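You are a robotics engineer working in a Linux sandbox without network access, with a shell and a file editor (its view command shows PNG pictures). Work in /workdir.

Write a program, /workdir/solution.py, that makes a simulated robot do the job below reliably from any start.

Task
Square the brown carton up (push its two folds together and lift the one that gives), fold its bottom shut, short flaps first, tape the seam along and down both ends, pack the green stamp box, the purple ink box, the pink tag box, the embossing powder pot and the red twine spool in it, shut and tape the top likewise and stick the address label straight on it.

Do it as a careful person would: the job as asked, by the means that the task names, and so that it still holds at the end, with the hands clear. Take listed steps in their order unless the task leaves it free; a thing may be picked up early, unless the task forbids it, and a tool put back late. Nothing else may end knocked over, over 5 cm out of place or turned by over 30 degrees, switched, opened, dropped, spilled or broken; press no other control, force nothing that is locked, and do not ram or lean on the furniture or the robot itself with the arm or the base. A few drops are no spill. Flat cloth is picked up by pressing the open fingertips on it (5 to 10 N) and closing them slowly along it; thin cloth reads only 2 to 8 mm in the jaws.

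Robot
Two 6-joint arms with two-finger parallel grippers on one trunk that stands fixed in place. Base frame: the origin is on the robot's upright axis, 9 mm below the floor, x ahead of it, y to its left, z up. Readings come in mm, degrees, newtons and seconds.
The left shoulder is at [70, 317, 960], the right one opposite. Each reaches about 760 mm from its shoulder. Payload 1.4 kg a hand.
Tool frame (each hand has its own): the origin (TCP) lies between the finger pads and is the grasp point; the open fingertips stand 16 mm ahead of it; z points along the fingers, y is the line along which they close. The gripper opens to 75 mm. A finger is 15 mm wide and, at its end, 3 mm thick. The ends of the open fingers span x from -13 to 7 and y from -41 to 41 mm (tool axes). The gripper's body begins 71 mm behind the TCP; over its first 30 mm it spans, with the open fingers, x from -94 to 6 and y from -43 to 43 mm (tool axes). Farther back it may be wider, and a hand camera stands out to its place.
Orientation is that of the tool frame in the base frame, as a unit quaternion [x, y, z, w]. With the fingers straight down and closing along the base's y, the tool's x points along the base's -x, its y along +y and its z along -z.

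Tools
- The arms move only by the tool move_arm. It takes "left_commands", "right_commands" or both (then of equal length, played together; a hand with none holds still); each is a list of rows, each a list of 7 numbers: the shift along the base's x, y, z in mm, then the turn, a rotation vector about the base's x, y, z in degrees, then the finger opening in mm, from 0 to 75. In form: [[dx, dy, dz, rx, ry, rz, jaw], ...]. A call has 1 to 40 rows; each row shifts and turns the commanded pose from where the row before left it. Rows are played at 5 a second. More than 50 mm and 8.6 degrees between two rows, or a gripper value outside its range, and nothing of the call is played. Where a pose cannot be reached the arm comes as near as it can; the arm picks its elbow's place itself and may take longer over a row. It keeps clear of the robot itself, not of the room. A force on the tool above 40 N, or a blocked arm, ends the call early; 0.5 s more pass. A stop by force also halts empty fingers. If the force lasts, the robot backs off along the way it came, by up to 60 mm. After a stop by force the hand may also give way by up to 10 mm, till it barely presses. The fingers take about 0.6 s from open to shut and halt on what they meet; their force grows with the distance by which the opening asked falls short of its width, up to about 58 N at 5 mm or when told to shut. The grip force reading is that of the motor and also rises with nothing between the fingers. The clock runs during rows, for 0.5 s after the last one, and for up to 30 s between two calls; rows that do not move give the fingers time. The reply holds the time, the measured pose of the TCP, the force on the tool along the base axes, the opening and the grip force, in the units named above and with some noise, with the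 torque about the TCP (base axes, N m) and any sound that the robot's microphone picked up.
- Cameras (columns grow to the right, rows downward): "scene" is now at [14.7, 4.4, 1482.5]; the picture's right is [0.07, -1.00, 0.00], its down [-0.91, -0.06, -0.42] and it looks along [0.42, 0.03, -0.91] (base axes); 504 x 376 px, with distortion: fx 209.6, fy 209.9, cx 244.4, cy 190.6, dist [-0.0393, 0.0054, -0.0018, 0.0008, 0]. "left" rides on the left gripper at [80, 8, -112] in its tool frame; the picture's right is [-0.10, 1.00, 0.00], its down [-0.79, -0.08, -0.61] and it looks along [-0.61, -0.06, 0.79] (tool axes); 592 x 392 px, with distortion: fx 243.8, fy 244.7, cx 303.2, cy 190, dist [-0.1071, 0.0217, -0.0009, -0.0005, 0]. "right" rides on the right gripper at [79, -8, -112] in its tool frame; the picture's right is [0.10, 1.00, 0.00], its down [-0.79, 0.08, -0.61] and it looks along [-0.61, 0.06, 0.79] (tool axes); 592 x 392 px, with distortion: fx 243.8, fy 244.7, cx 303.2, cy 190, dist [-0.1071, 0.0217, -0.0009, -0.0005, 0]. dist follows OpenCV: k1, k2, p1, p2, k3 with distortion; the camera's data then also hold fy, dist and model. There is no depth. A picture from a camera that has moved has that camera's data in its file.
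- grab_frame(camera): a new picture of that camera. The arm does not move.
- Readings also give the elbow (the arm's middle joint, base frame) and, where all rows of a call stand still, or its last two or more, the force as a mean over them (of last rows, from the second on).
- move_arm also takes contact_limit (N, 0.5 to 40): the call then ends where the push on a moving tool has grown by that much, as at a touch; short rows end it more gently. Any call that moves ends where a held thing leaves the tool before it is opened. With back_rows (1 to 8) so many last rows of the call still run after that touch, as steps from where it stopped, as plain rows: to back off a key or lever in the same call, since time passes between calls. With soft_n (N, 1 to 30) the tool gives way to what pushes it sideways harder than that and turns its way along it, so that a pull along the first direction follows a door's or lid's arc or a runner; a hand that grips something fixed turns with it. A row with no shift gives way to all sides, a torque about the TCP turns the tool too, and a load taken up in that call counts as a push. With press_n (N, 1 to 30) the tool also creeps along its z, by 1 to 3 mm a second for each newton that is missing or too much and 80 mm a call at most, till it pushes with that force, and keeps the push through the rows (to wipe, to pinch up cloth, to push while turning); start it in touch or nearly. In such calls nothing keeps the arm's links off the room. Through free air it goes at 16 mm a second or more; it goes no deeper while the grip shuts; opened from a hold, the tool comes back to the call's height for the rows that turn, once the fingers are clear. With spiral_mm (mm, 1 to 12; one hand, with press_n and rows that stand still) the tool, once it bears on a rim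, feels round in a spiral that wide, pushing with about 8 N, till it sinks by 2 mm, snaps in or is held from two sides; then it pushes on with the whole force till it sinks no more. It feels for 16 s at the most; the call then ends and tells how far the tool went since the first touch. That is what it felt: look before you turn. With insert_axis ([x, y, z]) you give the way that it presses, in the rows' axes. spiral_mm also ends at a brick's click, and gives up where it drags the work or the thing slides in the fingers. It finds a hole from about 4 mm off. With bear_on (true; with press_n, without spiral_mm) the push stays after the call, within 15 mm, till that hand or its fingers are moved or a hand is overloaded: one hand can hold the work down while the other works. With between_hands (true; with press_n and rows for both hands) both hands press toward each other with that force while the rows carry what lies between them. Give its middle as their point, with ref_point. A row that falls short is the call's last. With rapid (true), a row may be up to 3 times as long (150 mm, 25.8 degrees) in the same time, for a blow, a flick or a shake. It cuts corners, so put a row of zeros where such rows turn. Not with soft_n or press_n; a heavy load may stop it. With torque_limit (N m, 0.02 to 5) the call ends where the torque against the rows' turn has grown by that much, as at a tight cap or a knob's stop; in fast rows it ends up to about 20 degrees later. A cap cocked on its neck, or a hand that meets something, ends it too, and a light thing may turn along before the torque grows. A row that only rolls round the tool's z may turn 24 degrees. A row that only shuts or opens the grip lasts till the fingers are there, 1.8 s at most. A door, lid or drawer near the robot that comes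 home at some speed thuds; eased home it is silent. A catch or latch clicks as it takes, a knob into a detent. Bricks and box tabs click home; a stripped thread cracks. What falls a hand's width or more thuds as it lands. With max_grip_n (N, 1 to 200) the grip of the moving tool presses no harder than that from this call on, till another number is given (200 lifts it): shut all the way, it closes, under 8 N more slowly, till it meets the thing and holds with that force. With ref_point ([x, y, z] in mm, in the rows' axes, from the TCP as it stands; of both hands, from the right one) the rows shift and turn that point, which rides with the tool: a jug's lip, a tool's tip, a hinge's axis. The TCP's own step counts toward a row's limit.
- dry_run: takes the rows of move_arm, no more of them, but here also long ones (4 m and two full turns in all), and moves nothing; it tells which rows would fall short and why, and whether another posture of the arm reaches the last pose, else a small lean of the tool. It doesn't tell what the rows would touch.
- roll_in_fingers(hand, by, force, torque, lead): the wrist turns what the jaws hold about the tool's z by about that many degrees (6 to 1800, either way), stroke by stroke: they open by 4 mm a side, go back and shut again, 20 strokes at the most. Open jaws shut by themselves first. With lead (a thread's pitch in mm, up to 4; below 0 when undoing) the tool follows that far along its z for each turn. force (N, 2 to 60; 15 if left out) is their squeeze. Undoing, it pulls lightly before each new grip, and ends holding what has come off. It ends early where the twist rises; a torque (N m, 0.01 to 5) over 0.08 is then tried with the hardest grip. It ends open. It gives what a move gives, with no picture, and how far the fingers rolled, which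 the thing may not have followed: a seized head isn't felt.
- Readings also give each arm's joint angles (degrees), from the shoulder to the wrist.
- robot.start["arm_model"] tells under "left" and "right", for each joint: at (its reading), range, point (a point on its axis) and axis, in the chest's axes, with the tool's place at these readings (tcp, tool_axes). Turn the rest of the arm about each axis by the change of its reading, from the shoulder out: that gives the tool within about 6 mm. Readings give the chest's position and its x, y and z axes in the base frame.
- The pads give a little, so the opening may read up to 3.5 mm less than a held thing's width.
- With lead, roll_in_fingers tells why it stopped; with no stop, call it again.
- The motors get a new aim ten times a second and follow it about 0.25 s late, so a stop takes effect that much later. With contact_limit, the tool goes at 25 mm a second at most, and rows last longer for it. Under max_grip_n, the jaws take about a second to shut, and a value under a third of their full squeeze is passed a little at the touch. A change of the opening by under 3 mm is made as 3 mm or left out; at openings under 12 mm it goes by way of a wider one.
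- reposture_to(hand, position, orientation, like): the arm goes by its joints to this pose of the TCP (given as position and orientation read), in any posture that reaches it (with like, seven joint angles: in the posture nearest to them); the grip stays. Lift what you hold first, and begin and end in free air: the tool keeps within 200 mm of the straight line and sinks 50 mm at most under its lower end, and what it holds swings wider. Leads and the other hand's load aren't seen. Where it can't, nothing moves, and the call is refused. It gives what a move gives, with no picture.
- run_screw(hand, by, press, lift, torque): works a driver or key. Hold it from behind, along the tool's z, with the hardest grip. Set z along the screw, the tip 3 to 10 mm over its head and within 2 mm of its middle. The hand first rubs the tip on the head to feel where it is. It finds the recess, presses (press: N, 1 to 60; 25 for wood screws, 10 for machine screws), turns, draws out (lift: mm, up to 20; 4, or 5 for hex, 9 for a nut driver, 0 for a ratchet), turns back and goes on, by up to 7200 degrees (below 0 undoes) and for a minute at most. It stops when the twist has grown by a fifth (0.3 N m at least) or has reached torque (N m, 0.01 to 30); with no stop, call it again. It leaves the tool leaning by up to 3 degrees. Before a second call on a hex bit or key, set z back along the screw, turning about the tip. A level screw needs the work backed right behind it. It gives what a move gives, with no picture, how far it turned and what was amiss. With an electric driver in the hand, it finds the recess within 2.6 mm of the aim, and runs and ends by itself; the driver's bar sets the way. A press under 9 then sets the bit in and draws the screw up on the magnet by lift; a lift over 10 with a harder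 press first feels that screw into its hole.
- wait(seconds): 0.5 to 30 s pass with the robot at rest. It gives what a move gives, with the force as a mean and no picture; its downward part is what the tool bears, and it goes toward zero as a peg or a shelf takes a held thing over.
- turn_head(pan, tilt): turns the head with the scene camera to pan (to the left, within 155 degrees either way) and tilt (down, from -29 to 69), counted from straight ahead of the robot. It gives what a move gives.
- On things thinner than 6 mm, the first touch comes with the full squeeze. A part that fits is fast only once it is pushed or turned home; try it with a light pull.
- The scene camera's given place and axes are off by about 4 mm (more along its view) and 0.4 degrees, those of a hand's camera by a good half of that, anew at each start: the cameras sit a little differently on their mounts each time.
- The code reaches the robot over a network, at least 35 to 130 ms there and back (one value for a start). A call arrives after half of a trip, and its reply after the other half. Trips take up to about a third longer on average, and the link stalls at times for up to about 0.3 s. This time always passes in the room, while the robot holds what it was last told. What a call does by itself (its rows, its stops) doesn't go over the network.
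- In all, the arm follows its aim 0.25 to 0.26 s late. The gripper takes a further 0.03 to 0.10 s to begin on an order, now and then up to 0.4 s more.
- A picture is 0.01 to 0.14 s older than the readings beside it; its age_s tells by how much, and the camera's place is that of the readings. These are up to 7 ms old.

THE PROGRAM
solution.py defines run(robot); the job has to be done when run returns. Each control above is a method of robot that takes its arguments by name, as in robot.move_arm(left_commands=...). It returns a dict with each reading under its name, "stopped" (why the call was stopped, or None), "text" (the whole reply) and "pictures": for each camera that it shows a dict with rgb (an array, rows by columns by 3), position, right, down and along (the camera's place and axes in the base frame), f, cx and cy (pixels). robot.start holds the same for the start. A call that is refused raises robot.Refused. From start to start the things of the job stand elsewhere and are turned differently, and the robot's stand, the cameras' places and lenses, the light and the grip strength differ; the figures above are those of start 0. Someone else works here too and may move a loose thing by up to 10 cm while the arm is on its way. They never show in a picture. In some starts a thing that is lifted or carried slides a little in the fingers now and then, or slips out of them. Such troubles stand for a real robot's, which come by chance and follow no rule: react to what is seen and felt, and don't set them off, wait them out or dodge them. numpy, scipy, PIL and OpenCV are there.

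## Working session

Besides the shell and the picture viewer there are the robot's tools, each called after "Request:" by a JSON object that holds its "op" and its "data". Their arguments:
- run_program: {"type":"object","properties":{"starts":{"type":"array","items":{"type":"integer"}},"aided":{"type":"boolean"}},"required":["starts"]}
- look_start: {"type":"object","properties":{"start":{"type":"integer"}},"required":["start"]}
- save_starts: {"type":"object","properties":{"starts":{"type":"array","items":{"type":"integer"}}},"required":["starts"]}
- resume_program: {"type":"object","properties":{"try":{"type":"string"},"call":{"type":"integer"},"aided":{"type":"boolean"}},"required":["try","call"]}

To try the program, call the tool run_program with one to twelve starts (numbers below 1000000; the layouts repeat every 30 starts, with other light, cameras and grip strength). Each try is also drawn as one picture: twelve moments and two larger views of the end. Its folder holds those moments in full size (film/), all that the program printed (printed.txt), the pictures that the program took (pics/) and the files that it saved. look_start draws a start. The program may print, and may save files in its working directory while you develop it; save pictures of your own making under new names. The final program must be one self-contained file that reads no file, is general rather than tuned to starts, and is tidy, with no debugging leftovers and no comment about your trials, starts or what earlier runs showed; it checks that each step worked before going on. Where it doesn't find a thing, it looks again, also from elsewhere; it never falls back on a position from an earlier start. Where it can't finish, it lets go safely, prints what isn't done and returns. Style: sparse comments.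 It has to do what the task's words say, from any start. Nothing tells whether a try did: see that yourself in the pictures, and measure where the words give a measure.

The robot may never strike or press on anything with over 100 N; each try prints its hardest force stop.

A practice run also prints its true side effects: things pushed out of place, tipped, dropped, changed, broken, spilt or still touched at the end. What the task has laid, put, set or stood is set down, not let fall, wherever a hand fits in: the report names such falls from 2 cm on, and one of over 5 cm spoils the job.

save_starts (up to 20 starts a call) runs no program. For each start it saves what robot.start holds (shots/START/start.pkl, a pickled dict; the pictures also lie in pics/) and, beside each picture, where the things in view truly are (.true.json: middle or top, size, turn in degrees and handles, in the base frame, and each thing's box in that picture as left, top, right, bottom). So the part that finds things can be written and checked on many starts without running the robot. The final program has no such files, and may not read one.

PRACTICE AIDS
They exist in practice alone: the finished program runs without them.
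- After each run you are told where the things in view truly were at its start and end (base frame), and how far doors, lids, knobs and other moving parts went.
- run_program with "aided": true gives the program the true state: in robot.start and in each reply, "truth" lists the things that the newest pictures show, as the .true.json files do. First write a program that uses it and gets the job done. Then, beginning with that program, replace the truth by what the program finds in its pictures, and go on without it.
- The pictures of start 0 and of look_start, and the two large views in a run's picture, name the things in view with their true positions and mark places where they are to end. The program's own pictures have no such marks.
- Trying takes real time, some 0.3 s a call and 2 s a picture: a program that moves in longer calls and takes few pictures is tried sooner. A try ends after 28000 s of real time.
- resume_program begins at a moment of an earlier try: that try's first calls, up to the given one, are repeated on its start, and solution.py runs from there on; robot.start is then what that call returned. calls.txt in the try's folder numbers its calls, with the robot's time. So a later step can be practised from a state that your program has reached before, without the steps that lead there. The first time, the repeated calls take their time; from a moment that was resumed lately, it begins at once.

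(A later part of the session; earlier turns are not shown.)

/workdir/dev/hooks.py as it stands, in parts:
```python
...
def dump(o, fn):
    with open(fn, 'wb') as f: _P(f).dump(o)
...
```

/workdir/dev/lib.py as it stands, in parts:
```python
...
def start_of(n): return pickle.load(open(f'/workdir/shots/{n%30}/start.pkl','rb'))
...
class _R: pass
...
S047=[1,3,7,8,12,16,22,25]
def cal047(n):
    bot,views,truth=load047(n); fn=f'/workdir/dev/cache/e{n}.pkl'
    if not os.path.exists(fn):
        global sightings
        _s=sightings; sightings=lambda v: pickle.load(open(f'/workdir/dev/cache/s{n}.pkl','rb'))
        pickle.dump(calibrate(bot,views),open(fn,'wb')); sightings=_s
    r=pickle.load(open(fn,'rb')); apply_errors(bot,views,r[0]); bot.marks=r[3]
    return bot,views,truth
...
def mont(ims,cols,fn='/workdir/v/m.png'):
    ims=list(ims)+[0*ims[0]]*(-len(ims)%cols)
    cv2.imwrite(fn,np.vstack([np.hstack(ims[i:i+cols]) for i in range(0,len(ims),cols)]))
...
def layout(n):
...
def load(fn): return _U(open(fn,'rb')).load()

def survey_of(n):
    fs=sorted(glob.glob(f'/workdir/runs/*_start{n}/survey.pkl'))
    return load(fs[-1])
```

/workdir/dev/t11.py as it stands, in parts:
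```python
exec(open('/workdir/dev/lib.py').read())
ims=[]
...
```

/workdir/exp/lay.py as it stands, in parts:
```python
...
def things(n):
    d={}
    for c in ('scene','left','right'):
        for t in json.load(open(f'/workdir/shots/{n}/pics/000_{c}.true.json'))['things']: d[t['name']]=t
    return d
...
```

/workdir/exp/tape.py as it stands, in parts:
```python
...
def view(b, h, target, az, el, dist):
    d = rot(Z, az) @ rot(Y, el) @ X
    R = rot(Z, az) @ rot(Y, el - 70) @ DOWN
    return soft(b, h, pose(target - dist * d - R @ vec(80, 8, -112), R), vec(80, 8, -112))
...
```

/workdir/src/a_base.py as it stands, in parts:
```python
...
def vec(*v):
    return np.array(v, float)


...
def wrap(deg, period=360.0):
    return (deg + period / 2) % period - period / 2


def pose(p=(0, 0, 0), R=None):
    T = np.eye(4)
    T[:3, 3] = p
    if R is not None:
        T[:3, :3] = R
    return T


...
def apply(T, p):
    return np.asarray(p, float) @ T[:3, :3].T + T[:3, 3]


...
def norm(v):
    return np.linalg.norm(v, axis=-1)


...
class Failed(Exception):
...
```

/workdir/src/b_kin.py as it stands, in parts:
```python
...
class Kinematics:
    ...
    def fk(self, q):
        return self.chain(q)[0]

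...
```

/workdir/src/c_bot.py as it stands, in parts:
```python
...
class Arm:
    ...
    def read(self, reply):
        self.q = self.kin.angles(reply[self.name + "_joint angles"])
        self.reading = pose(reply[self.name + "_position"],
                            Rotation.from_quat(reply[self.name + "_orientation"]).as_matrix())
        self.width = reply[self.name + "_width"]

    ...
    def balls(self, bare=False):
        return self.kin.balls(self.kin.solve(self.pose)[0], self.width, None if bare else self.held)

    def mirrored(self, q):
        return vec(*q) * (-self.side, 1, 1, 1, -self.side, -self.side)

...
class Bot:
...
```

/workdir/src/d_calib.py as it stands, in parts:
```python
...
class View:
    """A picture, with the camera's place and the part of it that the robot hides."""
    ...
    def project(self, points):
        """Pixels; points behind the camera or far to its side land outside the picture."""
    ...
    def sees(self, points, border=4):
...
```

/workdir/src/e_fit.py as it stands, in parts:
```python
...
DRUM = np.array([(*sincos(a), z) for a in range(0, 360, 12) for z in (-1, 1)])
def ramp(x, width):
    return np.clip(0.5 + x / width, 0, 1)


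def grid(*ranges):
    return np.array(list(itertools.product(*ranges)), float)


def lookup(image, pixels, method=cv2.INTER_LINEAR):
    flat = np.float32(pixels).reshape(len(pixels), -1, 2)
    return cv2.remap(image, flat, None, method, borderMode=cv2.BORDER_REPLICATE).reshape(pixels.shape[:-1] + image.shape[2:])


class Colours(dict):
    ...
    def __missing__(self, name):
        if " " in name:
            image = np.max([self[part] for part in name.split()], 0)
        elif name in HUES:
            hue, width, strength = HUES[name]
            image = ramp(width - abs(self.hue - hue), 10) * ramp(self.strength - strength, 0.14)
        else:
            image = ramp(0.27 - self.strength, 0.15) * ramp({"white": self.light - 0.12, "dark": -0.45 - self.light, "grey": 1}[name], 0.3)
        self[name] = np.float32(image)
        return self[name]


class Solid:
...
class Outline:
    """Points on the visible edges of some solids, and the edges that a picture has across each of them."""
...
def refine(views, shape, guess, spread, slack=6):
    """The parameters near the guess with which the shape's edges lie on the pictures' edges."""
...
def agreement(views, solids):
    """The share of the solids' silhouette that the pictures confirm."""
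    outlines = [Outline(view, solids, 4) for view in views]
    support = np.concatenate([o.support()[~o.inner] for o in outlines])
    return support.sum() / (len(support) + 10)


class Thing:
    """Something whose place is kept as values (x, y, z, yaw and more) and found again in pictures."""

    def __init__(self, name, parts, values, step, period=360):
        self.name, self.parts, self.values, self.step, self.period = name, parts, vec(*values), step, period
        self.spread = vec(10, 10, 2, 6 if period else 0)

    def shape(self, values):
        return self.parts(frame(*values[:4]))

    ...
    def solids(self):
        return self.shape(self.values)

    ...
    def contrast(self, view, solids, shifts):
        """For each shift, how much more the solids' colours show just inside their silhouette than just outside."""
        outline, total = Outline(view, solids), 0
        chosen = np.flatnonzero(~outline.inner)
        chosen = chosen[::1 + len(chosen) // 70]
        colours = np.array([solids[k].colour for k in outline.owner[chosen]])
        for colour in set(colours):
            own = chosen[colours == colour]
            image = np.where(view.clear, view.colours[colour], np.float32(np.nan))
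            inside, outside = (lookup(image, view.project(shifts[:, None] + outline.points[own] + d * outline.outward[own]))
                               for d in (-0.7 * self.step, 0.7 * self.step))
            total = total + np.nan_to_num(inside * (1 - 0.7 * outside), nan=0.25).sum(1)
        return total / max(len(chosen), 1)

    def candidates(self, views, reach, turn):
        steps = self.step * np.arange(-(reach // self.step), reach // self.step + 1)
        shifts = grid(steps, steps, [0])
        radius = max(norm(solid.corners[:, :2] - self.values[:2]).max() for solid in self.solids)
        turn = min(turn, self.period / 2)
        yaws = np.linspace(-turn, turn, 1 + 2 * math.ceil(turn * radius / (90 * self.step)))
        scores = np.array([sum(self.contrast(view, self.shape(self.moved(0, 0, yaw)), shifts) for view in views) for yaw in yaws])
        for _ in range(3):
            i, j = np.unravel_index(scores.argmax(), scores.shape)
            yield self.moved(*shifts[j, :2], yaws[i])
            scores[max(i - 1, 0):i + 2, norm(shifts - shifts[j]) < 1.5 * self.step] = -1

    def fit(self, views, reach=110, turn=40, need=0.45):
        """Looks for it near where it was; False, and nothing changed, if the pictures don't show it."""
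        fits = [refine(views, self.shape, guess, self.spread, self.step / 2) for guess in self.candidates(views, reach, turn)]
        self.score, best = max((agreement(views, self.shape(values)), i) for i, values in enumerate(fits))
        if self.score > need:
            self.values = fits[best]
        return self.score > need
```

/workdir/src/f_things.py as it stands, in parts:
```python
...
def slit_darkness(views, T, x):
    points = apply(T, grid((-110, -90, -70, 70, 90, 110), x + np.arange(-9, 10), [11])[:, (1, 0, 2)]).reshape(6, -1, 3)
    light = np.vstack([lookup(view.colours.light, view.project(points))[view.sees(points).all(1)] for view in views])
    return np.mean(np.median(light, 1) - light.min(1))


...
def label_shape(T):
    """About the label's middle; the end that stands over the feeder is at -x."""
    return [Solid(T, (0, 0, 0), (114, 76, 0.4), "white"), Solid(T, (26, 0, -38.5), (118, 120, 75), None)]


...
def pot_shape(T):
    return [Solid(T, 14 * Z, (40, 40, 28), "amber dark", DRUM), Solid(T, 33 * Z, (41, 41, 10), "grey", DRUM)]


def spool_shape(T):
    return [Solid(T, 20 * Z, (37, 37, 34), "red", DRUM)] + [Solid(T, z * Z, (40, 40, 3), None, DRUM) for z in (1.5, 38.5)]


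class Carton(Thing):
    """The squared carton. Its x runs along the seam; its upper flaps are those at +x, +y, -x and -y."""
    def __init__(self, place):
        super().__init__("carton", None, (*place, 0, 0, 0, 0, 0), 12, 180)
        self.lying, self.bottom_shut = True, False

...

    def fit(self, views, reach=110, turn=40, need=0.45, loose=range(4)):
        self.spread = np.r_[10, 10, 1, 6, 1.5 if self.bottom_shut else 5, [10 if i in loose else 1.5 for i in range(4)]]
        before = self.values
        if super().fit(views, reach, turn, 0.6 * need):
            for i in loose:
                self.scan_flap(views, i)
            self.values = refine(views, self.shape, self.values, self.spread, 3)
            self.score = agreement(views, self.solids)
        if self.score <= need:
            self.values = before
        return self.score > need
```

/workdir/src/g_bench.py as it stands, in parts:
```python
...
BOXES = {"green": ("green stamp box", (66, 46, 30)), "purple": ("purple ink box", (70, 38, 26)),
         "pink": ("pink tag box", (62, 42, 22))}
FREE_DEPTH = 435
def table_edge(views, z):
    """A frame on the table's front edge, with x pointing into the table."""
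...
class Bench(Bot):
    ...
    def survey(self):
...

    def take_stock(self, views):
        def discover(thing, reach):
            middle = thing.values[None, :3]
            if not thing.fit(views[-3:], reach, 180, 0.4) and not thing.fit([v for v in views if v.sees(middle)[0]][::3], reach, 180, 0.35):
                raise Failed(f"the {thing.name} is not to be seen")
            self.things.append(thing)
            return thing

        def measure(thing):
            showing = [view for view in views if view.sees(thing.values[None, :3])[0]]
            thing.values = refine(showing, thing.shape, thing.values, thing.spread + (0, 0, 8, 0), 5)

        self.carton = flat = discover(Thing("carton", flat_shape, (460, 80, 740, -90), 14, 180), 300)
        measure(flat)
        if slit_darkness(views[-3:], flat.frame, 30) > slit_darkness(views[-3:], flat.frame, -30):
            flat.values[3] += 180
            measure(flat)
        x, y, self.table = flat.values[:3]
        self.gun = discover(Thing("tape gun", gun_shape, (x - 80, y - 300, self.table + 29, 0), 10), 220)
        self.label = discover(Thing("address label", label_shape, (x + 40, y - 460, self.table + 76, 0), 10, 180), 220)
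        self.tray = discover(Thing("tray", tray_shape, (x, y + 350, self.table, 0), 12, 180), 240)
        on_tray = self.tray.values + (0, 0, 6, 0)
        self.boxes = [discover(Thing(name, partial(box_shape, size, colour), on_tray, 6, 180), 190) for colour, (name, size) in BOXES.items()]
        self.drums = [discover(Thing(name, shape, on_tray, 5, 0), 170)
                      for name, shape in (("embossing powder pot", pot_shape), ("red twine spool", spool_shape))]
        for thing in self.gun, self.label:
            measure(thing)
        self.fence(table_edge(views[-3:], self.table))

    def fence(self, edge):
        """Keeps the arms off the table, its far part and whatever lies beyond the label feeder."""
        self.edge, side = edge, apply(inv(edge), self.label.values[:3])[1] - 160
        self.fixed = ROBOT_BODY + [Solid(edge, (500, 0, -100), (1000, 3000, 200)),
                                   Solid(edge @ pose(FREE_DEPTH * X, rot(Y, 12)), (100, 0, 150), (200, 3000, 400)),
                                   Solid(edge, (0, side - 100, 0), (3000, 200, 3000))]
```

View /workdir/v/m.png

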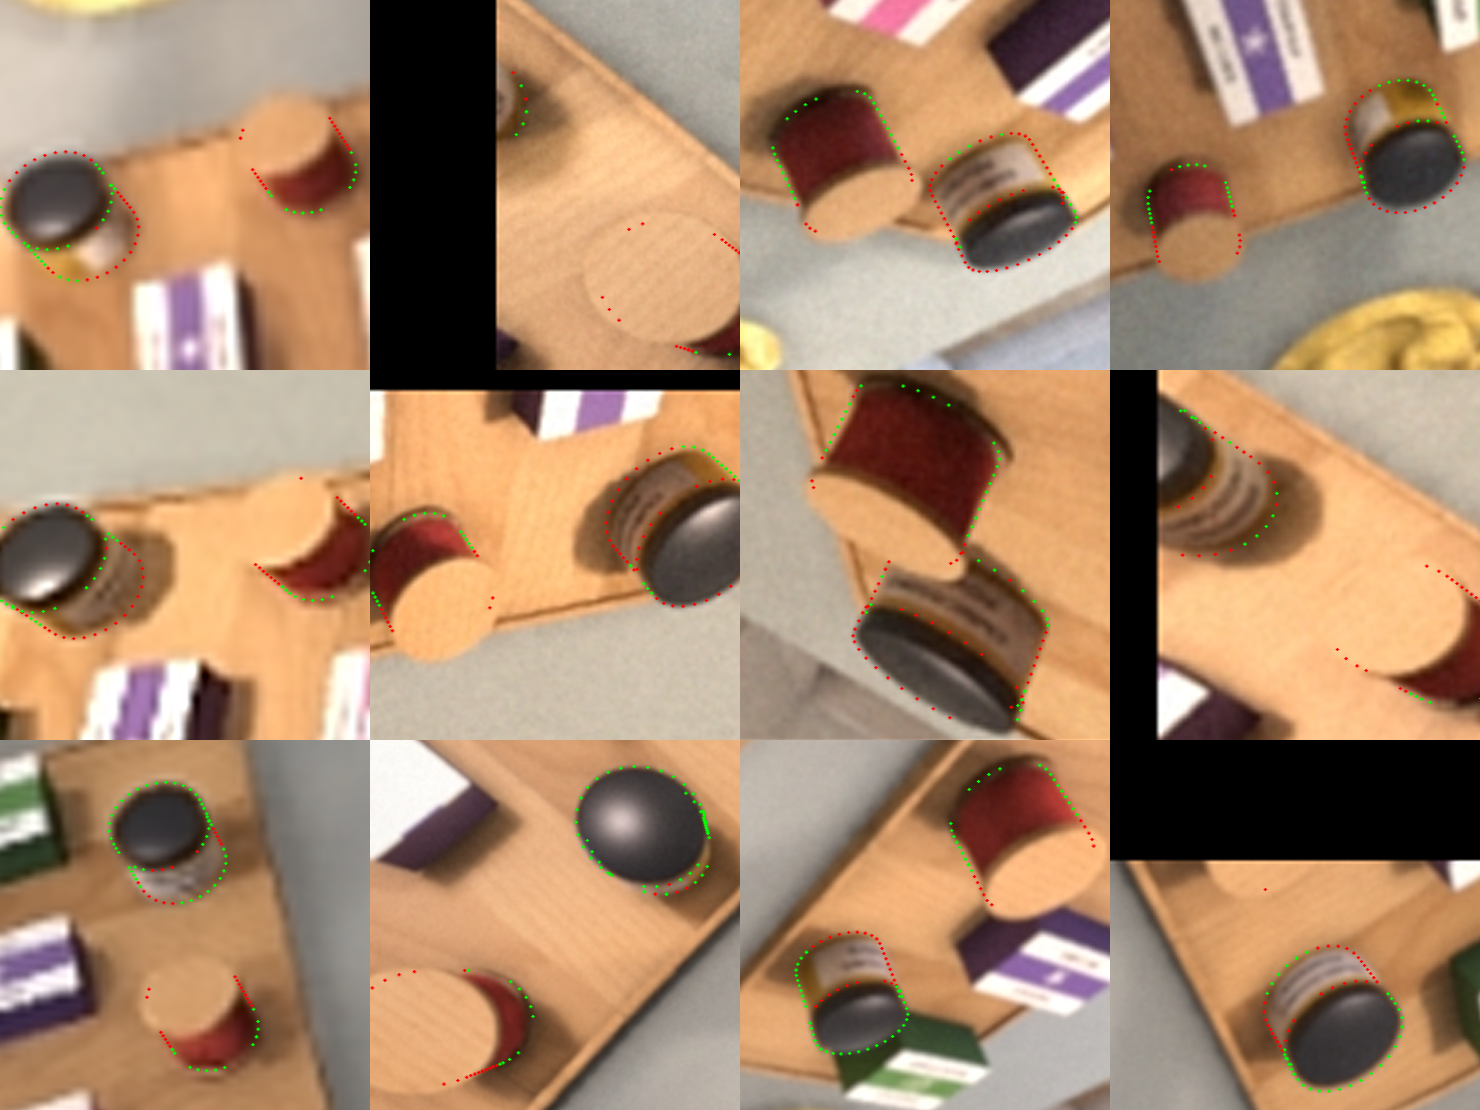

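```bash
cd /workdir && python3 - <<'E'
import re
s=open('src/e_fit.py').read()
s=s.replace('''            image = ramp(0.27 - self.strength, 0.15) * ramp({"white": self.light - 0.12, "dark": -0.45 - self.light, "grey": 1}[name], 0.3)
''','''            shade = ramp(self.light + 0.05, 1.1) if name == "white" else ramp(-0.55 - self.light, 0.6)
            image = ramp(0.29 - self.strength, 0.15) * shade
''')
open('src/e_fit.py','w').write(s)
s=open('src/f_things.py').read()
s=s.replace('Solid(T, (26, 0, -38.5), (118, 120, 75), None)','Solid(T, (31, 0, -38.5), (108, 116, 75), "dark")')
s=s.replace('"amber dark", DRUM), Solid(T, 33 * Z, (41, 41, 10), "grey", DRUM)','None, DRUM), Solid(T, 33 * Z, (41, 41, 10), "dark", DRUM)')
s=s.replace(''' + [Solid(T, z * Z, (40, 40, 3), None, DRUM) for z in (1.5, 38.5)]''','').replace('"red", DRUM)]\n\n\nclass','"red", DRUM), Solid(T, 38.5 * Z, (40, 40, 3), "brown", DRUM)]\n\n\nclass')
open('src/f_things.py','w').write(s)
s=open('src/g_bench.py').read()
a=s.index('    def take_stock'); b=s.index('    def fence')
s=s[:a]+'''    def take_stock(self, views):
        def best_for(thing, count):
            corners = np.vstack([solid.corners for solid in thing.solids])
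            return sorted(views, key=lambda v: v.sees(corners) @ ((corners - v.eye)[:, 2] / norm(corners - v.eye) ** 2))[:count]

        def discover(name, parts, place, step, period, first, reach):
            thing = Thing(name, parts, place, step, period)
            if not thing.fit(first, reach, 180) and not thing.fit(best_for(thing, 6), reach + 80, 180):
                raise Failed(f"the {name} is not to be seen")
            self.things.append(thing)
            return thing

        def measure(thing):
            thing.values = refine(best_for(thing, 8), thing.shape, thing.values, thing.spread + (0, 0, 8, 0), 5)

        scene = [view for view in views if not view.arm]
        self.carton = flat = discover("carton", flat_shape, (460, 80, 740, -90), 14, 180, scene, 300)
        measure(flat)
        if slit_darkness(best_for(flat, 8), flat.frame, 30) > slit_darkness(best_for(flat, 8), flat.frame, -30):
            flat.values[3] += 180
        measure(flat)
        x, y, self.table = flat.values[:3]
        self.gun = discover("tape gun", gun_shape, (x - 80, y - 300, self.table + 29, 0), 10, 180, scene, 220)
        self.label = discover("address label", label_shape, (x + 40, y - 460, self.table + 76, 0), 10, 180, scene, 220)
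        self.tray = discover("tray", tray_shape, (x, y + 350, self.table, 0), 12, 180, scene, 240)
        on_tray, close = self.tray.values + (0, 0, 6, 0), scene + best_for(self.tray, 3)
        self.boxes = [discover(name, partial(box_shape, size, colour), on_tray, 6, 180, close, 150)
                      for colour, (name, size) in BOXES.items()]
        self.drums = [discover("embossing powder pot", pot_shape, on_tray, 5, 0, close, 150),
                      discover("red twine spool", spool_shape, on_tray, 5, 0, close, 150)]
        for thing in self.gun, self.label:
            measure(thing)
        self.fence(table_edge(scene + best_for(flat, 3), self.table))

'''+s[b:]
open('src/g_bench.py','w').write(s)
s=open('dev/lib.py').read()
s=s.replace("    return load(fs[-1])","    vs=load(fs[-1])\n    for v in vs: v.arm=v.rgb.shape[1]!=504\n    return vs")
open('dev/lib.py','w').write(s)
E
cat > dev/t12.py <<'E'
exec(open('/workdir/dev/lib.py').read())
def one(n):
    vs=cal047(n)[1] if n in S047 and not glob.glob(f'/workdir/runs/*_start{n}/survey.pkl') else survey_of(n)
    if sum(not v.arm for v in vs)>1: vs=[v for v in vs if v.arm]+[[v for v in vs if not v.arm][-1]]
    b=object.__new__(Bench); b.things=[]; L=layout(n); t=time.time()
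    try: b.take_stock(vs)
    except Failed as e: print(e)
    K={'carton':'flat','tape gun':'gun','address label':'label'}
    print(n,'%.0fs'%(time.time()-t),*['%s %.2f %s'%(th.name[:3],th.score,'' if K.get(th.name,th.name) not in L else ','.join('%.0f'%x for x in wrap(th.values-L[K.get(th.name,th.name)],vec(1e4,1e4,1e4,360 if th.name in K else th.period or 1)))) for th in b.things],sep=' | ')
    if hasattr(b,'edge'):
        v=[v for v in vs if not v.arm][0]; im=v.rgb[...,::-1].copy()
        for u in v.project(apply(b.edge,grid([0,FREE_DEPTH],range(-700,800,25),[0]))): cv2.circle(im,tuple(u.astype(int)),1,(0,0,255),-1)
        pickle.dump(dict(edge=b.edge,table=b.table,**{K.get(th.name,th.name):th.values for th in b.things}),open(f'/workdir/dev/cache/L{n%30}.pkl','wb'))
        return im[90:340]
if __name__=='__main__':
    from multiprocessing import Pool
    ims=Pool(2).map(one,list(map(int,sys.argv[1:])),1); mont([i for i in ims if i is not None],3)
E
OMP_NUM_THREADS=1 python3 dev/t12.py 4 5 17 18 21 26 7 1 3 8 12 16 22 25
```

```text
the red twine spool is not to be seen
5 | 9s | car 0.72 -5,3,-2,1 | tap 0.69  | add 0.81 -6,4,-1,-0 | tra 0.69  | gre 0.67 -7,3,-3,0 | pur 0.64 -7,3,-2,0 | pin 0.59 -6,3,-2,0 | emb 0.80 -6,4,-4,-0
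the red twine spool is not to be seen
17 | 9s | car 0.65 -3,-2,-1,-0 | tap 0.70  | add 0.66 -8,-0,-0,-0 | tra 0.79 -3,-5,-1,0 | gre 0.61 -1,-3,-1,-0 | pur 0.57 -2,-3,-1,0 | pin 0.55 -2,-2,-1,1 | emb 0.65 -2,-3,-1,0
the red twine spool is not to be seen
21 | 9s | car 0.69 -5,2,-3,0 | tap 0.68  | add 0.59  | tra 0.71 -7,-1,-3,-0 | gre 0.73 -5,2,-5,-1 | pur 0.64 -5,2,-4,0 | pin 0.72 -5,2,-3,-0 | emb 0.73 -5,2,-5,-0
the red twine spool is not to be seen
7 | 9s | car 0.74 -9,0,-3,-0 | tap 0.66 -7,2,-4,-1 | add 0.59 -12,1,-1,0 | tra 0.66 -7,1,-3,-0 | gre 0.71 -7,1,-2,-0 | pur 0.65 -7,1,-1,0 | pin 0.61 -6,3,-3,-0 | emb 0.77 -8,1,-2,-0
the red twine spool is not to be seen
3 | 9s | car 0.72 -10,0,-2,-0 | tap 0.69 -7,1,-4,0 | add 0.62 -12,4,-2,-0 | tra 0.69 -9,-1,-4,-0 | gre 0.65 -8,-0,-4,-1 | pur 0.57 -8,-0,-4,-0 | pin 0.50 -7,0,-4,-0 | emb 0.75 -7,1,-5,-0
12 | 9s | car 0.61 -1,-5,-6,-0 | tap 0.63 -2,-2,-9,-0 | add 0.72 -3,-4,-7,-0 | tra 0.74 1,-5,-7,-1 | gre 0.73 2,-2,-7,-0 | pur 0.58 1,-4,-7,-1 | pin 0.62 1,-4,-7,-0 | emb 0.53 1,-4,-7,0 | red 0.50 2,-4,-7,0
the red twine spool is not to be seen
22 | 9s | car 0.77 6,-5,-3,-0 | tap 0.69 6,-5,-4,-0 | add 0.60 3,-4,-2,-0 | tra 0.75 7,-8,-3,-1 | gre 0.70 9,-5,-5,-1 | pur 0.49 8,-7,1,-3 | pin 0.51 9,-4,-4,-1 | emb 0.67 8,-6,-3,0
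the red twine spool is not to be seen
4 | 9s | car 0.65 -9,4,1,0 | tap 0.73  | add 0.68 -9,4,2,1 | tra 0.71  | gre 0.69 -9,5,-0,1 | pur 0.64 -9,3,0,1 | pin 0.65 -9,4,1,0 | emb 0.71 -10,4,-1,0
the red twine spool is not to be seen
18 | 9s | car 0.69 -5,5,-2,0 | tap 0.65  | add 0.61 -2,3,-1,1 | tra 0.67  | gre 0.65 -5,5,-2,1 | pur 0.61 -6,6,-2,1 | pin 0.69 -6,6,-3,1 | emb 0.70 -6,5,-2,-0
26 | 10s | car 0.71 -7,-2,-2,-0 | tap 0.69  | add 0.71 -6,-2,-3,1 | tra 0.83 -5,-4,-3,-1 | gre 0.69 -5,-1,-2,-0 | pur 0.62 -5,-2,-3,-1 | pin 0.77 -5,-2,-4,-1 | emb 0.76 -5,-1,-3,0 | red 0.47 -5,-1,-3,0
the green stamp box is not to be seen
1 | 11s | car 0.71 -6,-1,-4,-0 | tap 0.70 -3,0,-5,-0 | add 0.67 -7,0,-4,0 | tra 0.79 -5,-5,-3,-0
the red twine spool is not to be seen
8 | 14s | car 0.66 -9,-1,-2,-0 | tap 0.70 -7,-0,-3,1 | add 0.62 -8,-1,-3,-0 | tra 0.67 -9,2,-3,-0 | gre 0.76 -7,-0,-4,-0 | pur 0.55 -7,0,-5,0 | pin 0.52 -5,-178,8,-0 | emb 0.75 -7,-1,-4,-0
the red twine spool is not to be seen
16 | 9s | car 0.65 -0,0,-1,0 | tap 0.62 2,2,-2,0 | add 0.64 -3,4,-0,-1 | tra 0.64 -2,-1,-1,0 | gre 0.81 0,1,-3,0 | pur 0.71 0,-0,-1,0 | pin 0.77 -0,0,-1,0 | emb 0.82 1,1,-2,0
25 | 9s | car 0.71 -9,-0,-3,-0 | tap 0.61 -7,0,-6,0 | add 0.62 -8,-2,-6,0 | tra 0.69 -8,-1,-4,-0 | gre 0.86 -7,2,-3,0 | pur 0.74 -7,1,-4,0 | pin 0.81 -7,1,-5,0 | emb 0.67 -8,-0,-3,-0 | red 0.58 -6,2,-4,-0
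```

```bash
cd /workdir && python3 - <<'E'
s=open('src/e_fit.py').read()
s=s.replace('''    """The share of the solids' silhouette that the pictures confirm."""
    outlines = [Outline(view, solids, 4) for view in views]
    support = np.concatenate([o.support()[~o.inner] for o in outlines])
    return support.sum() / (len(support) + 10)
''','''    """The share of the solids' silhouette that the pictures confirm, as a geometric mean over their colours."""
    outlines = [Outline(view, solids, 4) for view in views]
    support = np.concatenate([o.support()[~o.inner] for o in outlines])
    colours = np.array([solids[k].colour for o in outlines for k in o.owner[~o.inner]], str)
    shares = [support[colours == c].sum() / (np.sum(colours == c) + 6) for c in {solid.colour for solid in solids} if c]
    return np.prod(shares) ** (1 / len(shares))
''')
a=s.index('        outline, total = Outline(view, solids), 0'); b=s.index('    def candidates')
s=s[:a]+'''        outline, shares = Outline(view, solids), []
        for colour in {solid.colour for solid in solids} - {None}:
            own = np.flatnonzero(np.array([solid.colour == colour for solid in solids])[outline.owner] & ~outline.inner)
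            own = own[::1 + len(own) // 60]
            if len(own):
                image = np.where(view.clear, view.colours[colour], np.float32(np.nan))
                inside, outside = (lookup(image, view.project(shifts[:, None] + outline.points[own] + d * outline.outward[own]))
                                   for d in (-0.7 * self.step, 0.7 * self.step))
                shares.append(np.nan_to_num(inside * (1 - 0.7 * outside), nan=0.25).mean(1))
        return np.prod(shares, 0) ** (1 / max(len(shares), 1))

'''+s[b:]
s=s.replace("def fit(self, views, reach=110, turn=40, need=0.45):","def fit(self, views, reach=110, turn=40, need=0.33):")
open('src/e_fit.py','w').write(s)
E
OMP_NUM_THREADS=1 python3 dev/t12.py 4 5 17 18 21 26 7 1 3 8 12 16 22 25 | sed 's/ -\?[0-9]*,[-0-9,]*\( | \(tap\|add\|tra\)\)/\1/g'
```

```text
the red twine spool is not to be seen
5 | 12s | car 0.73 | tap 0.62  | add 0.80 | tra 0.71  | gre 0.69 -7,3,-3,0 | pur 0.66 -7,3,-2,0 | pin 0.57 -6,3,-2,0 | emb 0.82 -6,4,-4,-0
the red twine spool is not to be seen
17 | 11s | car 0.66 | tap 0.63  | add 0.66 | tra 0.81 -3,-5,-1,0 | gre 0.65 -1,-3,-1,-0 | pur 0.63 -2,-3,-1,0 | pin 0.53 -2,-2,-1,1 | emb 0.67 -2,-3,-1,0
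the red twine spool is not to be seen
21 | 12s | car 0.70 | tap 0.59  | add 0.59  | tra 0.73 -7,-1,-3,-0 | gre 0.70 -5,2,-5,-1 | pur 0.66 -5,2,-4,0 | pin 0.73 -5,2,-3,-0 | emb 0.75 -5,2,-5,-0
7 | 11s | car 0.75 | tap 0.59 | add 0.58 | tra 0.68 -7,1,-3,-0 | gre 0.72 -7,1,-2,-0 | pur 0.69 -7,1,-1,0 | pin 0.61 -6,3,-2,-0 | emb 0.80 -8,1,-2,-0 | red 0.33 -7,2,-1,-0
3 | 11s | car 0.73 | tap 0.61 | add 0.54 | tra 0.71 -9,-1,-4,-0 | gre 0.66 -8,-0,-4,-1 | pur 0.62 -8,-0,-4,-0 | pin 0.55 -7,0,-4,-0 | emb 0.78 -7,1,-5,-0 | red 0.34 -7,1,-2,-0
12 | 11s | car 0.62 | tap 0.56 | add 0.73 | tra 0.78 1,-5,-7,-1 | gre 0.68 2,-2,-7,-0 | pur 0.63 1,-4,-7,-0 | pin 0.62 1,-4,-7,-0 | emb 0.56 1,-4,-7,0 | red 0.48 3,-4,-7,0
22 | 12s | car 0.78 | tap 0.61 | add 0.59 | tra 0.78 7,-8,-3,-1 | gre 0.69 9,-5,-5,-1 | pur 0.54 8,-7,0,-3 | pin 0.49 9,-4,-4,-1 | emb 0.69 8,-6,-3,0 | red 0.34 8,-5,-2,0
4 | 12s | car 0.66 | tap 0.67  | add 0.67 | tra 0.73  | gre 0.70 -9,5,-0,1 | pur 0.63 -9,3,0,1 | pin 0.67 -9,4,1,0 | emb 0.74 -10,4,-1,0 | red 0.37 -9,4,1,0
the red twine spool is not to be seen
18 | 11s | car 0.70 | tap 0.61  | add 0.61 | tra 0.69  | gre 0.63 -5,5,-2,1 | pur 0.64 -6,6,-2,1 | pin 0.72 -6,6,-3,1 | emb 0.72 -6,5,-2,-0
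26 | 11s | car 0.72 | tap 0.62  | add 0.70 | tra 0.85 -5,-4,-3,-1 | gre 0.66 -5,-1,-2,-0 | pur 0.64 -5,-2,-3,-1 | pin 0.75 -5,-2,-4,-1 | emb 0.79 -5,-1,-3,0 | red 0.41 -5,-1,-2,0
1 | 12s | car 0.72 | tap 0.62 | add 0.67 | tra 0.82 -5,-5,-3,-0 | gre 0.45 -4,-1,-4,0 | pur 0.49 -4,-2,-4,0 | pin 0.62 -5,-0,-3,0 | emb 0.66 -6,-2,-5,-0 | red 0.40 -4,-2,-2,-0
the red twine spool is not to be seen
8 | 11s | car 0.67 | tap 0.63 | add 0.36 | tra 0.69 -9,2,-3,-0 | gre 0.79 -7,-0,-4,-0 | pur 0.58 -7,0,-5,0 | pin 0.51 -7,-1,-4,-0 | emb 0.77 -7,-1,-4,-0
the red twine spool is not to be seen
16 | 12s | car 0.67 | tap 0.49 | add 0.64 | tra 0.66 -2,-1,-1,0 | gre 0.82 0,1,-3,0 | pur 0.72 0,-0,-1,0 | pin 0.79 -0,0,-1,0 | emb 0.86 1,1,-2,0
25 | 11s | car 0.72 | tap 0.49 | add 0.62 | tra 0.73 -8,-1,-4,-0 | gre 0.84 -7,2,-3,0 | pur 0.72 -7,1,-4,0 | pin 0.77 -7,1,-5,0 | emb 0.70 -8,-0,-3,-0 | red 0.56 -6,2,-4,-0
```

```bash
cd /workdir && cat > dev/t13.py <<'E'
exec(open('/workdir/dev/t12.py').read().split("if __name__")[0])
def fit(self, views, reach=110, turn=40, need=0.2):
    fits = [refine(views, self.shape, guess, self.spread, self.step / 2) for guess in self.candidates(views, reach, turn)]
    sc=[agreement(views, self.shape(values)) for values in fits]; b=int(np.argmax(sc)); self.score=sc[b]; self.values=fits[b]
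    OUT.append('%s %.2f/%.2f'%(self.name[:3],sc[b],max([s for s,f in zip(sc,fits) if norm((f-fits[b])[:3])>12]+[0])))
    return True
Thing.fit=fit
def two(n):
    global OUT,print; OUT=[]; p=print; print=lambda *a,**k: None; im=one(n); print=p; print(n,*OUT); return im
from multiprocessing import Pool
ims=Pool(2).map(two,list(map(int,sys.argv[1:])),1); mont([i for i in ims if i is not None],3)
E
OMP_NUM_THREADS=1 python3 dev/t13.py 4 5 17 18 21 26 7 1 3 8 12 16 22 25
```

```text
4 car 0.66/0.40 tap 0.67/0.43 add 0.67/0.00 tra 0.73/0.46 gre 0.70/0.41 pur 0.63/0.42 pin 0.67/0.41 emb 0.74/0.00 red 0.33/0.00
17 car 0.66/0.28 tap 0.63/0.43 add 0.66/0.35 tra 0.81/0.52 gre 0.65/0.00 pur 0.63/0.27 pin 0.53/0.37 emb 0.67/0.00 red 0.33/0.00
26 car 0.72/0.45 tap 0.62/0.45 add 0.70/0.00 tra 0.85/0.48 gre 0.66/0.00 pur 0.64/0.00 pin 0.75/0.00 emb 0.79/0.00 red 0.41/0.00
1 car 0.72/0.44 tap 0.62/0.42 add 0.67/0.00 tra 0.82/0.46 gre 0.45/0.27 pur 0.49/0.33 pin 0.62/0.26 emb 0.66/0.00 red 0.29/0.00
8 car 0.67/0.28 tap 0.63/0.41 add 0.36/0.32 tra 0.69/0.55 gre 0.79/0.39 pur 0.58/0.34 pin 0.51/0.25 emb 0.77/0.32 red 0.23/0.00
16 car 0.67/0.38 tap 0.49/0.34 add 0.64/0.31 tra 0.66/0.44 gre 0.82/0.44 pur 0.72/0.00 pin 0.79/0.44 emb 0.86/0.00 red 0.28/0.00
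25 car 0.72/0.43 tap 0.49/0.34 add 0.62/0.32 tra 0.73/0.52 gre 0.84/0.51 pur 0.72/0.46 pin 0.77/0.48 emb 0.70/0.47 red 0.56/0.00
5 car 0.73/0.36 tap 0.62/0.41 add 0.80/0.00 tra 0.71/0.49 gre 0.69/0.41 pur 0.66/0.37 pin 0.57/0.00 emb 0.82/0.00 red 0.21/0.00
18 car 0.70/0.34 tap 0.61/0.40 add 0.61/0.33 tra 0.69/0.38 gre 0.63/0.35 pur 0.64/0.38 pin 0.72/0.37 emb 0.72/0.00 red 0.21/0.00
21 car 0.70/0.41 tap 0.59/0.46 add 0.59/0.36 tra 0.73/0.43 gre 0.70/0.37 pur 0.66/0.40 pin 0.73/0.39 emb 0.75/0.00 red 0.29/0.00
7 car 0.75/0.37 tap 0.59/0.38 add 0.58/0.29 tra 0.68/0.47 gre 0.72/0.00 pur 0.69/0.53 pin 0.61/0.41 emb 0.80/0.00 red 0.33/0.00
3 car 0.73/0.40 tap 0.61/0.46 add 0.54/0.48 tra 0.71/0.60 gre 0.66/0.48 pur 0.62/0.48 pin 0.55/0.38 emb 0.78/0.00 red 0.34/0.00
12 car 0.62/0.36 tap 0.56/0.43 add 0.73/0.00 tra 0.78/0.57 gre 0.68/0.50 pur 0.63/0.44 pin 0.62/0.38 emb 0.56/0.00 red 0.48/0.12
22 car 0.78/0.51 tap 0.61/0.43 add 0.59/0.41 tra 0.78/0.31 gre 0.69/0.48 pur 0.54/0.47 pin 0.49/0.30 emb 0.69/0.00 red 0.27/0.00
```

View /workdir/v/m.png

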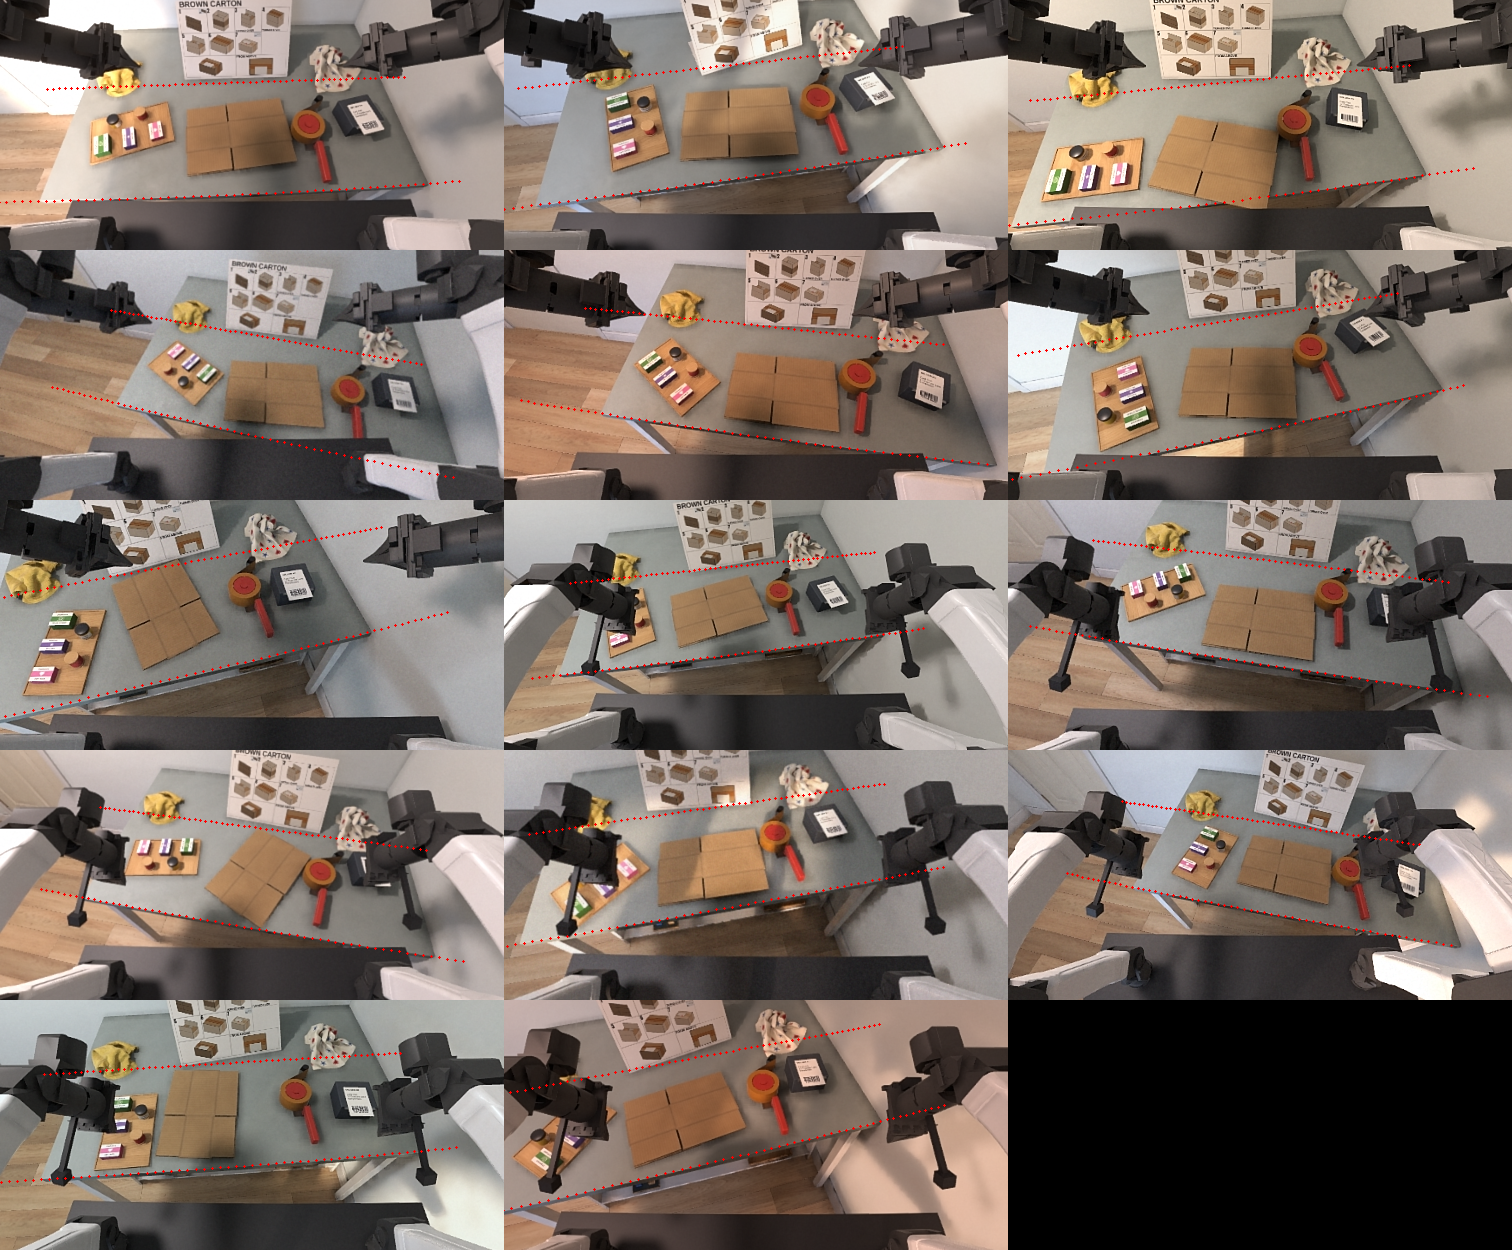

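```bash
cd /workdir && python3 - <<'E'
s=open('src/e_fit.py').read()
s=s.replace("def __init__(self, name, parts, values, step, period=360):\n        self.name, self.parts, self.values, self.step, self.period = name, parts, vec(*values), step, period",
"def __init__(self, name, parts, values, step, period=180, need=0.4):\n        self.name, self.parts, self.values = name, parts, vec(*values)\n        self.step, self.period, self.need = step, period, need")
s=s.replace("reach=110, turn=40, need=0.33):","reach=110, turn=40):").replace("self.score > need","self.score > self.need")
open('src/e_fit.py','w').write(s)
s=open('src/f_things.py').read()
s=s.replace("12, 180)\n        self.lying","12, need=0.27)\n        self.lying").replace("turn=40, need=0.45, loose","turn=40, loose").replace("super().fit(views, reach, turn, 0.6 * need)","super().fit(views, reach, turn)").replace("self.score <= need","self.score <= 0.45").replace("self.score > need","self.score > 0.45")
open('src/f_things.py','w').write(s)
s=open('src/g_bench.py').read()
s=s.replace('''        def discover(name, parts, place, step, period, first, reach):
            thing = Thing(name, parts, place, step, period)
''','''        def discover(thing, first, reach):
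''').replace('the {name} is not','the {thing.name} is not')
s=s.replace('discover("carton", flat_shape, (460, 80, 740, -90), 14, 180, scene','discover(Thing("carton", flat_shape, (460, 80, 740, -90), 14), scene')
s=s.replace('discover("tape gun", gun_shape, (x - 80, y - 300, self.table + 29, 0), 10, 180,','discover(Thing("tape gun", gun_shape, (x - 80, y - 300, self.table + 29, 0), 10),')
s=s.replace('discover("address label", label_shape, (x + 40, y - 460, self.table + 76, 0), 10, 180,','discover(Thing("address label", label_shape, (x + 40, y - 460, self.table + 76, 0), 10),')
s=s.replace('discover("tray", tray_shape, (x, y + 350, self.table, 0), 12, 180,','discover(Thing("tray", tray_shape, (x, y + 350, self.table, 0), 12),')
s=s.replace('discover(name, partial(box_shape, size, colour), on_tray, 6, 180,','discover(Thing(name, partial(box_shape, size, colour), on_tray, 6),')
s=s.replace('discover("embossing powder pot", pot_shape, on_tray, 5, 0,','discover(Thing("embossing powder pot", pot_shape, on_tray, 5, 0),')
s=s.replace('discover("red twine spool", spool_shape, on_tray, 5, 0,','discover(Thing("red twine spool", spool_shape, on_tray, 5, 0, 0.15),')
open('src/g_bench.py','w').write(s)
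E
cat > dev/t14.py <<'E'
exec(open('/workdir/dev/lib.py').read())
r=_R(); r.start=start_of(5); bot=Bot(r); sc=survey_of(5)[-3]
work=grid((330,450,570),(-160,-60,40,140,240),(740,850,990)); allp=grid(range(250,660,50),range(-600,650,50),(750,820))
res=[]
for q in itertools.product((-10,0,10),(-20,-12),(75,85,95),(70,80,88),(15,30,45,55),(-90,0,60,90,110)):
    out=[]; B=[]
    for arm in bot.arms:
        Q=arm.mirrored(q); v=View(bot,arm.name,r.start['pictures'][arm.name]); v.pose=arm.kin.fk(Q)@arm.camera; v.eye=v.pose[:3,3]; v.balls=arm.kin.balls(Q,0); B.append(v.balls); out.append(v.sees(work).mean())
    sc.balls=np.vstack(B); out+=[sc.sees(work).mean(),sc.sees(allp).mean(),(sc.balls[20:48,2]-sc.balls[20:48,3]).min(),(B[1][:,1]-B[1][:,3]-.287*B[1][:,0]).min()+546]
    res.append((out[0]+out[1]+4*out[2]+4*out[3],q,out,v.eye))
res.sort(key=lambda r:-r[0])
np.set_printoptions(precision=2)
for r_ in res[:8]+[x for x in res if x[1] in ((0,-12,85,80,45,90),(0,-12,85,80,45,-90))]: print(r_[1],vec(*r_[2]),r_[3].round())
E
OMP_NUM_THREADS=1 python3 dev/t14.py
```

```text
(-10, -20, 75, 70, 30, -90) [  0.98   1.     1.     1.   924.2   14.69] [ 293. -423. 1300.]
(0, -12, 75, 80, 55, 60) [  0.98   1.     1.     1.   924.2  122.42] [ 173. -197. 1325.]
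(-10, -20, 75, 70, 45, 110) [  0.98   0.98   1.     1.   924.2  106.18] [ 217. -203. 1410.]
(-10, -20, 75, 70, 55, 90) [  0.98   0.98   1.     1.   924.2  106.18] [ 172. -202. 1389.]
(-10, -12, 75, 70, 30, -90) [  0.98   0.98   1.     1.   924.2   -5.64] [ 337. -431. 1265.]
(-10, -12, 75, 70, 55, 90) [  0.98   0.98   1.     1.   924.2   78.02] [ 230. -213. 1375.]
(0, -20, 75, 70, 45, 90) [  0.98   0.98   1.     1.   924.2  139.85] [ 171. -174. 1377.]
(0, -20, 75, 80, 55, 60) [  0.98   1.     1.     0.99 924.2  139.4 ] [ 121. -197. 1334.]
(0, -12, 85, 80, 45, 90) [  0.78   0.84   1.     0.97 924.2  116.22] [ 245. -174. 1322.]
(0, -12, 85, 80, 45, -90) [  0.51   0.67   1.     0.96 924.2   71.35] [ 340. -350. 1173.]
```

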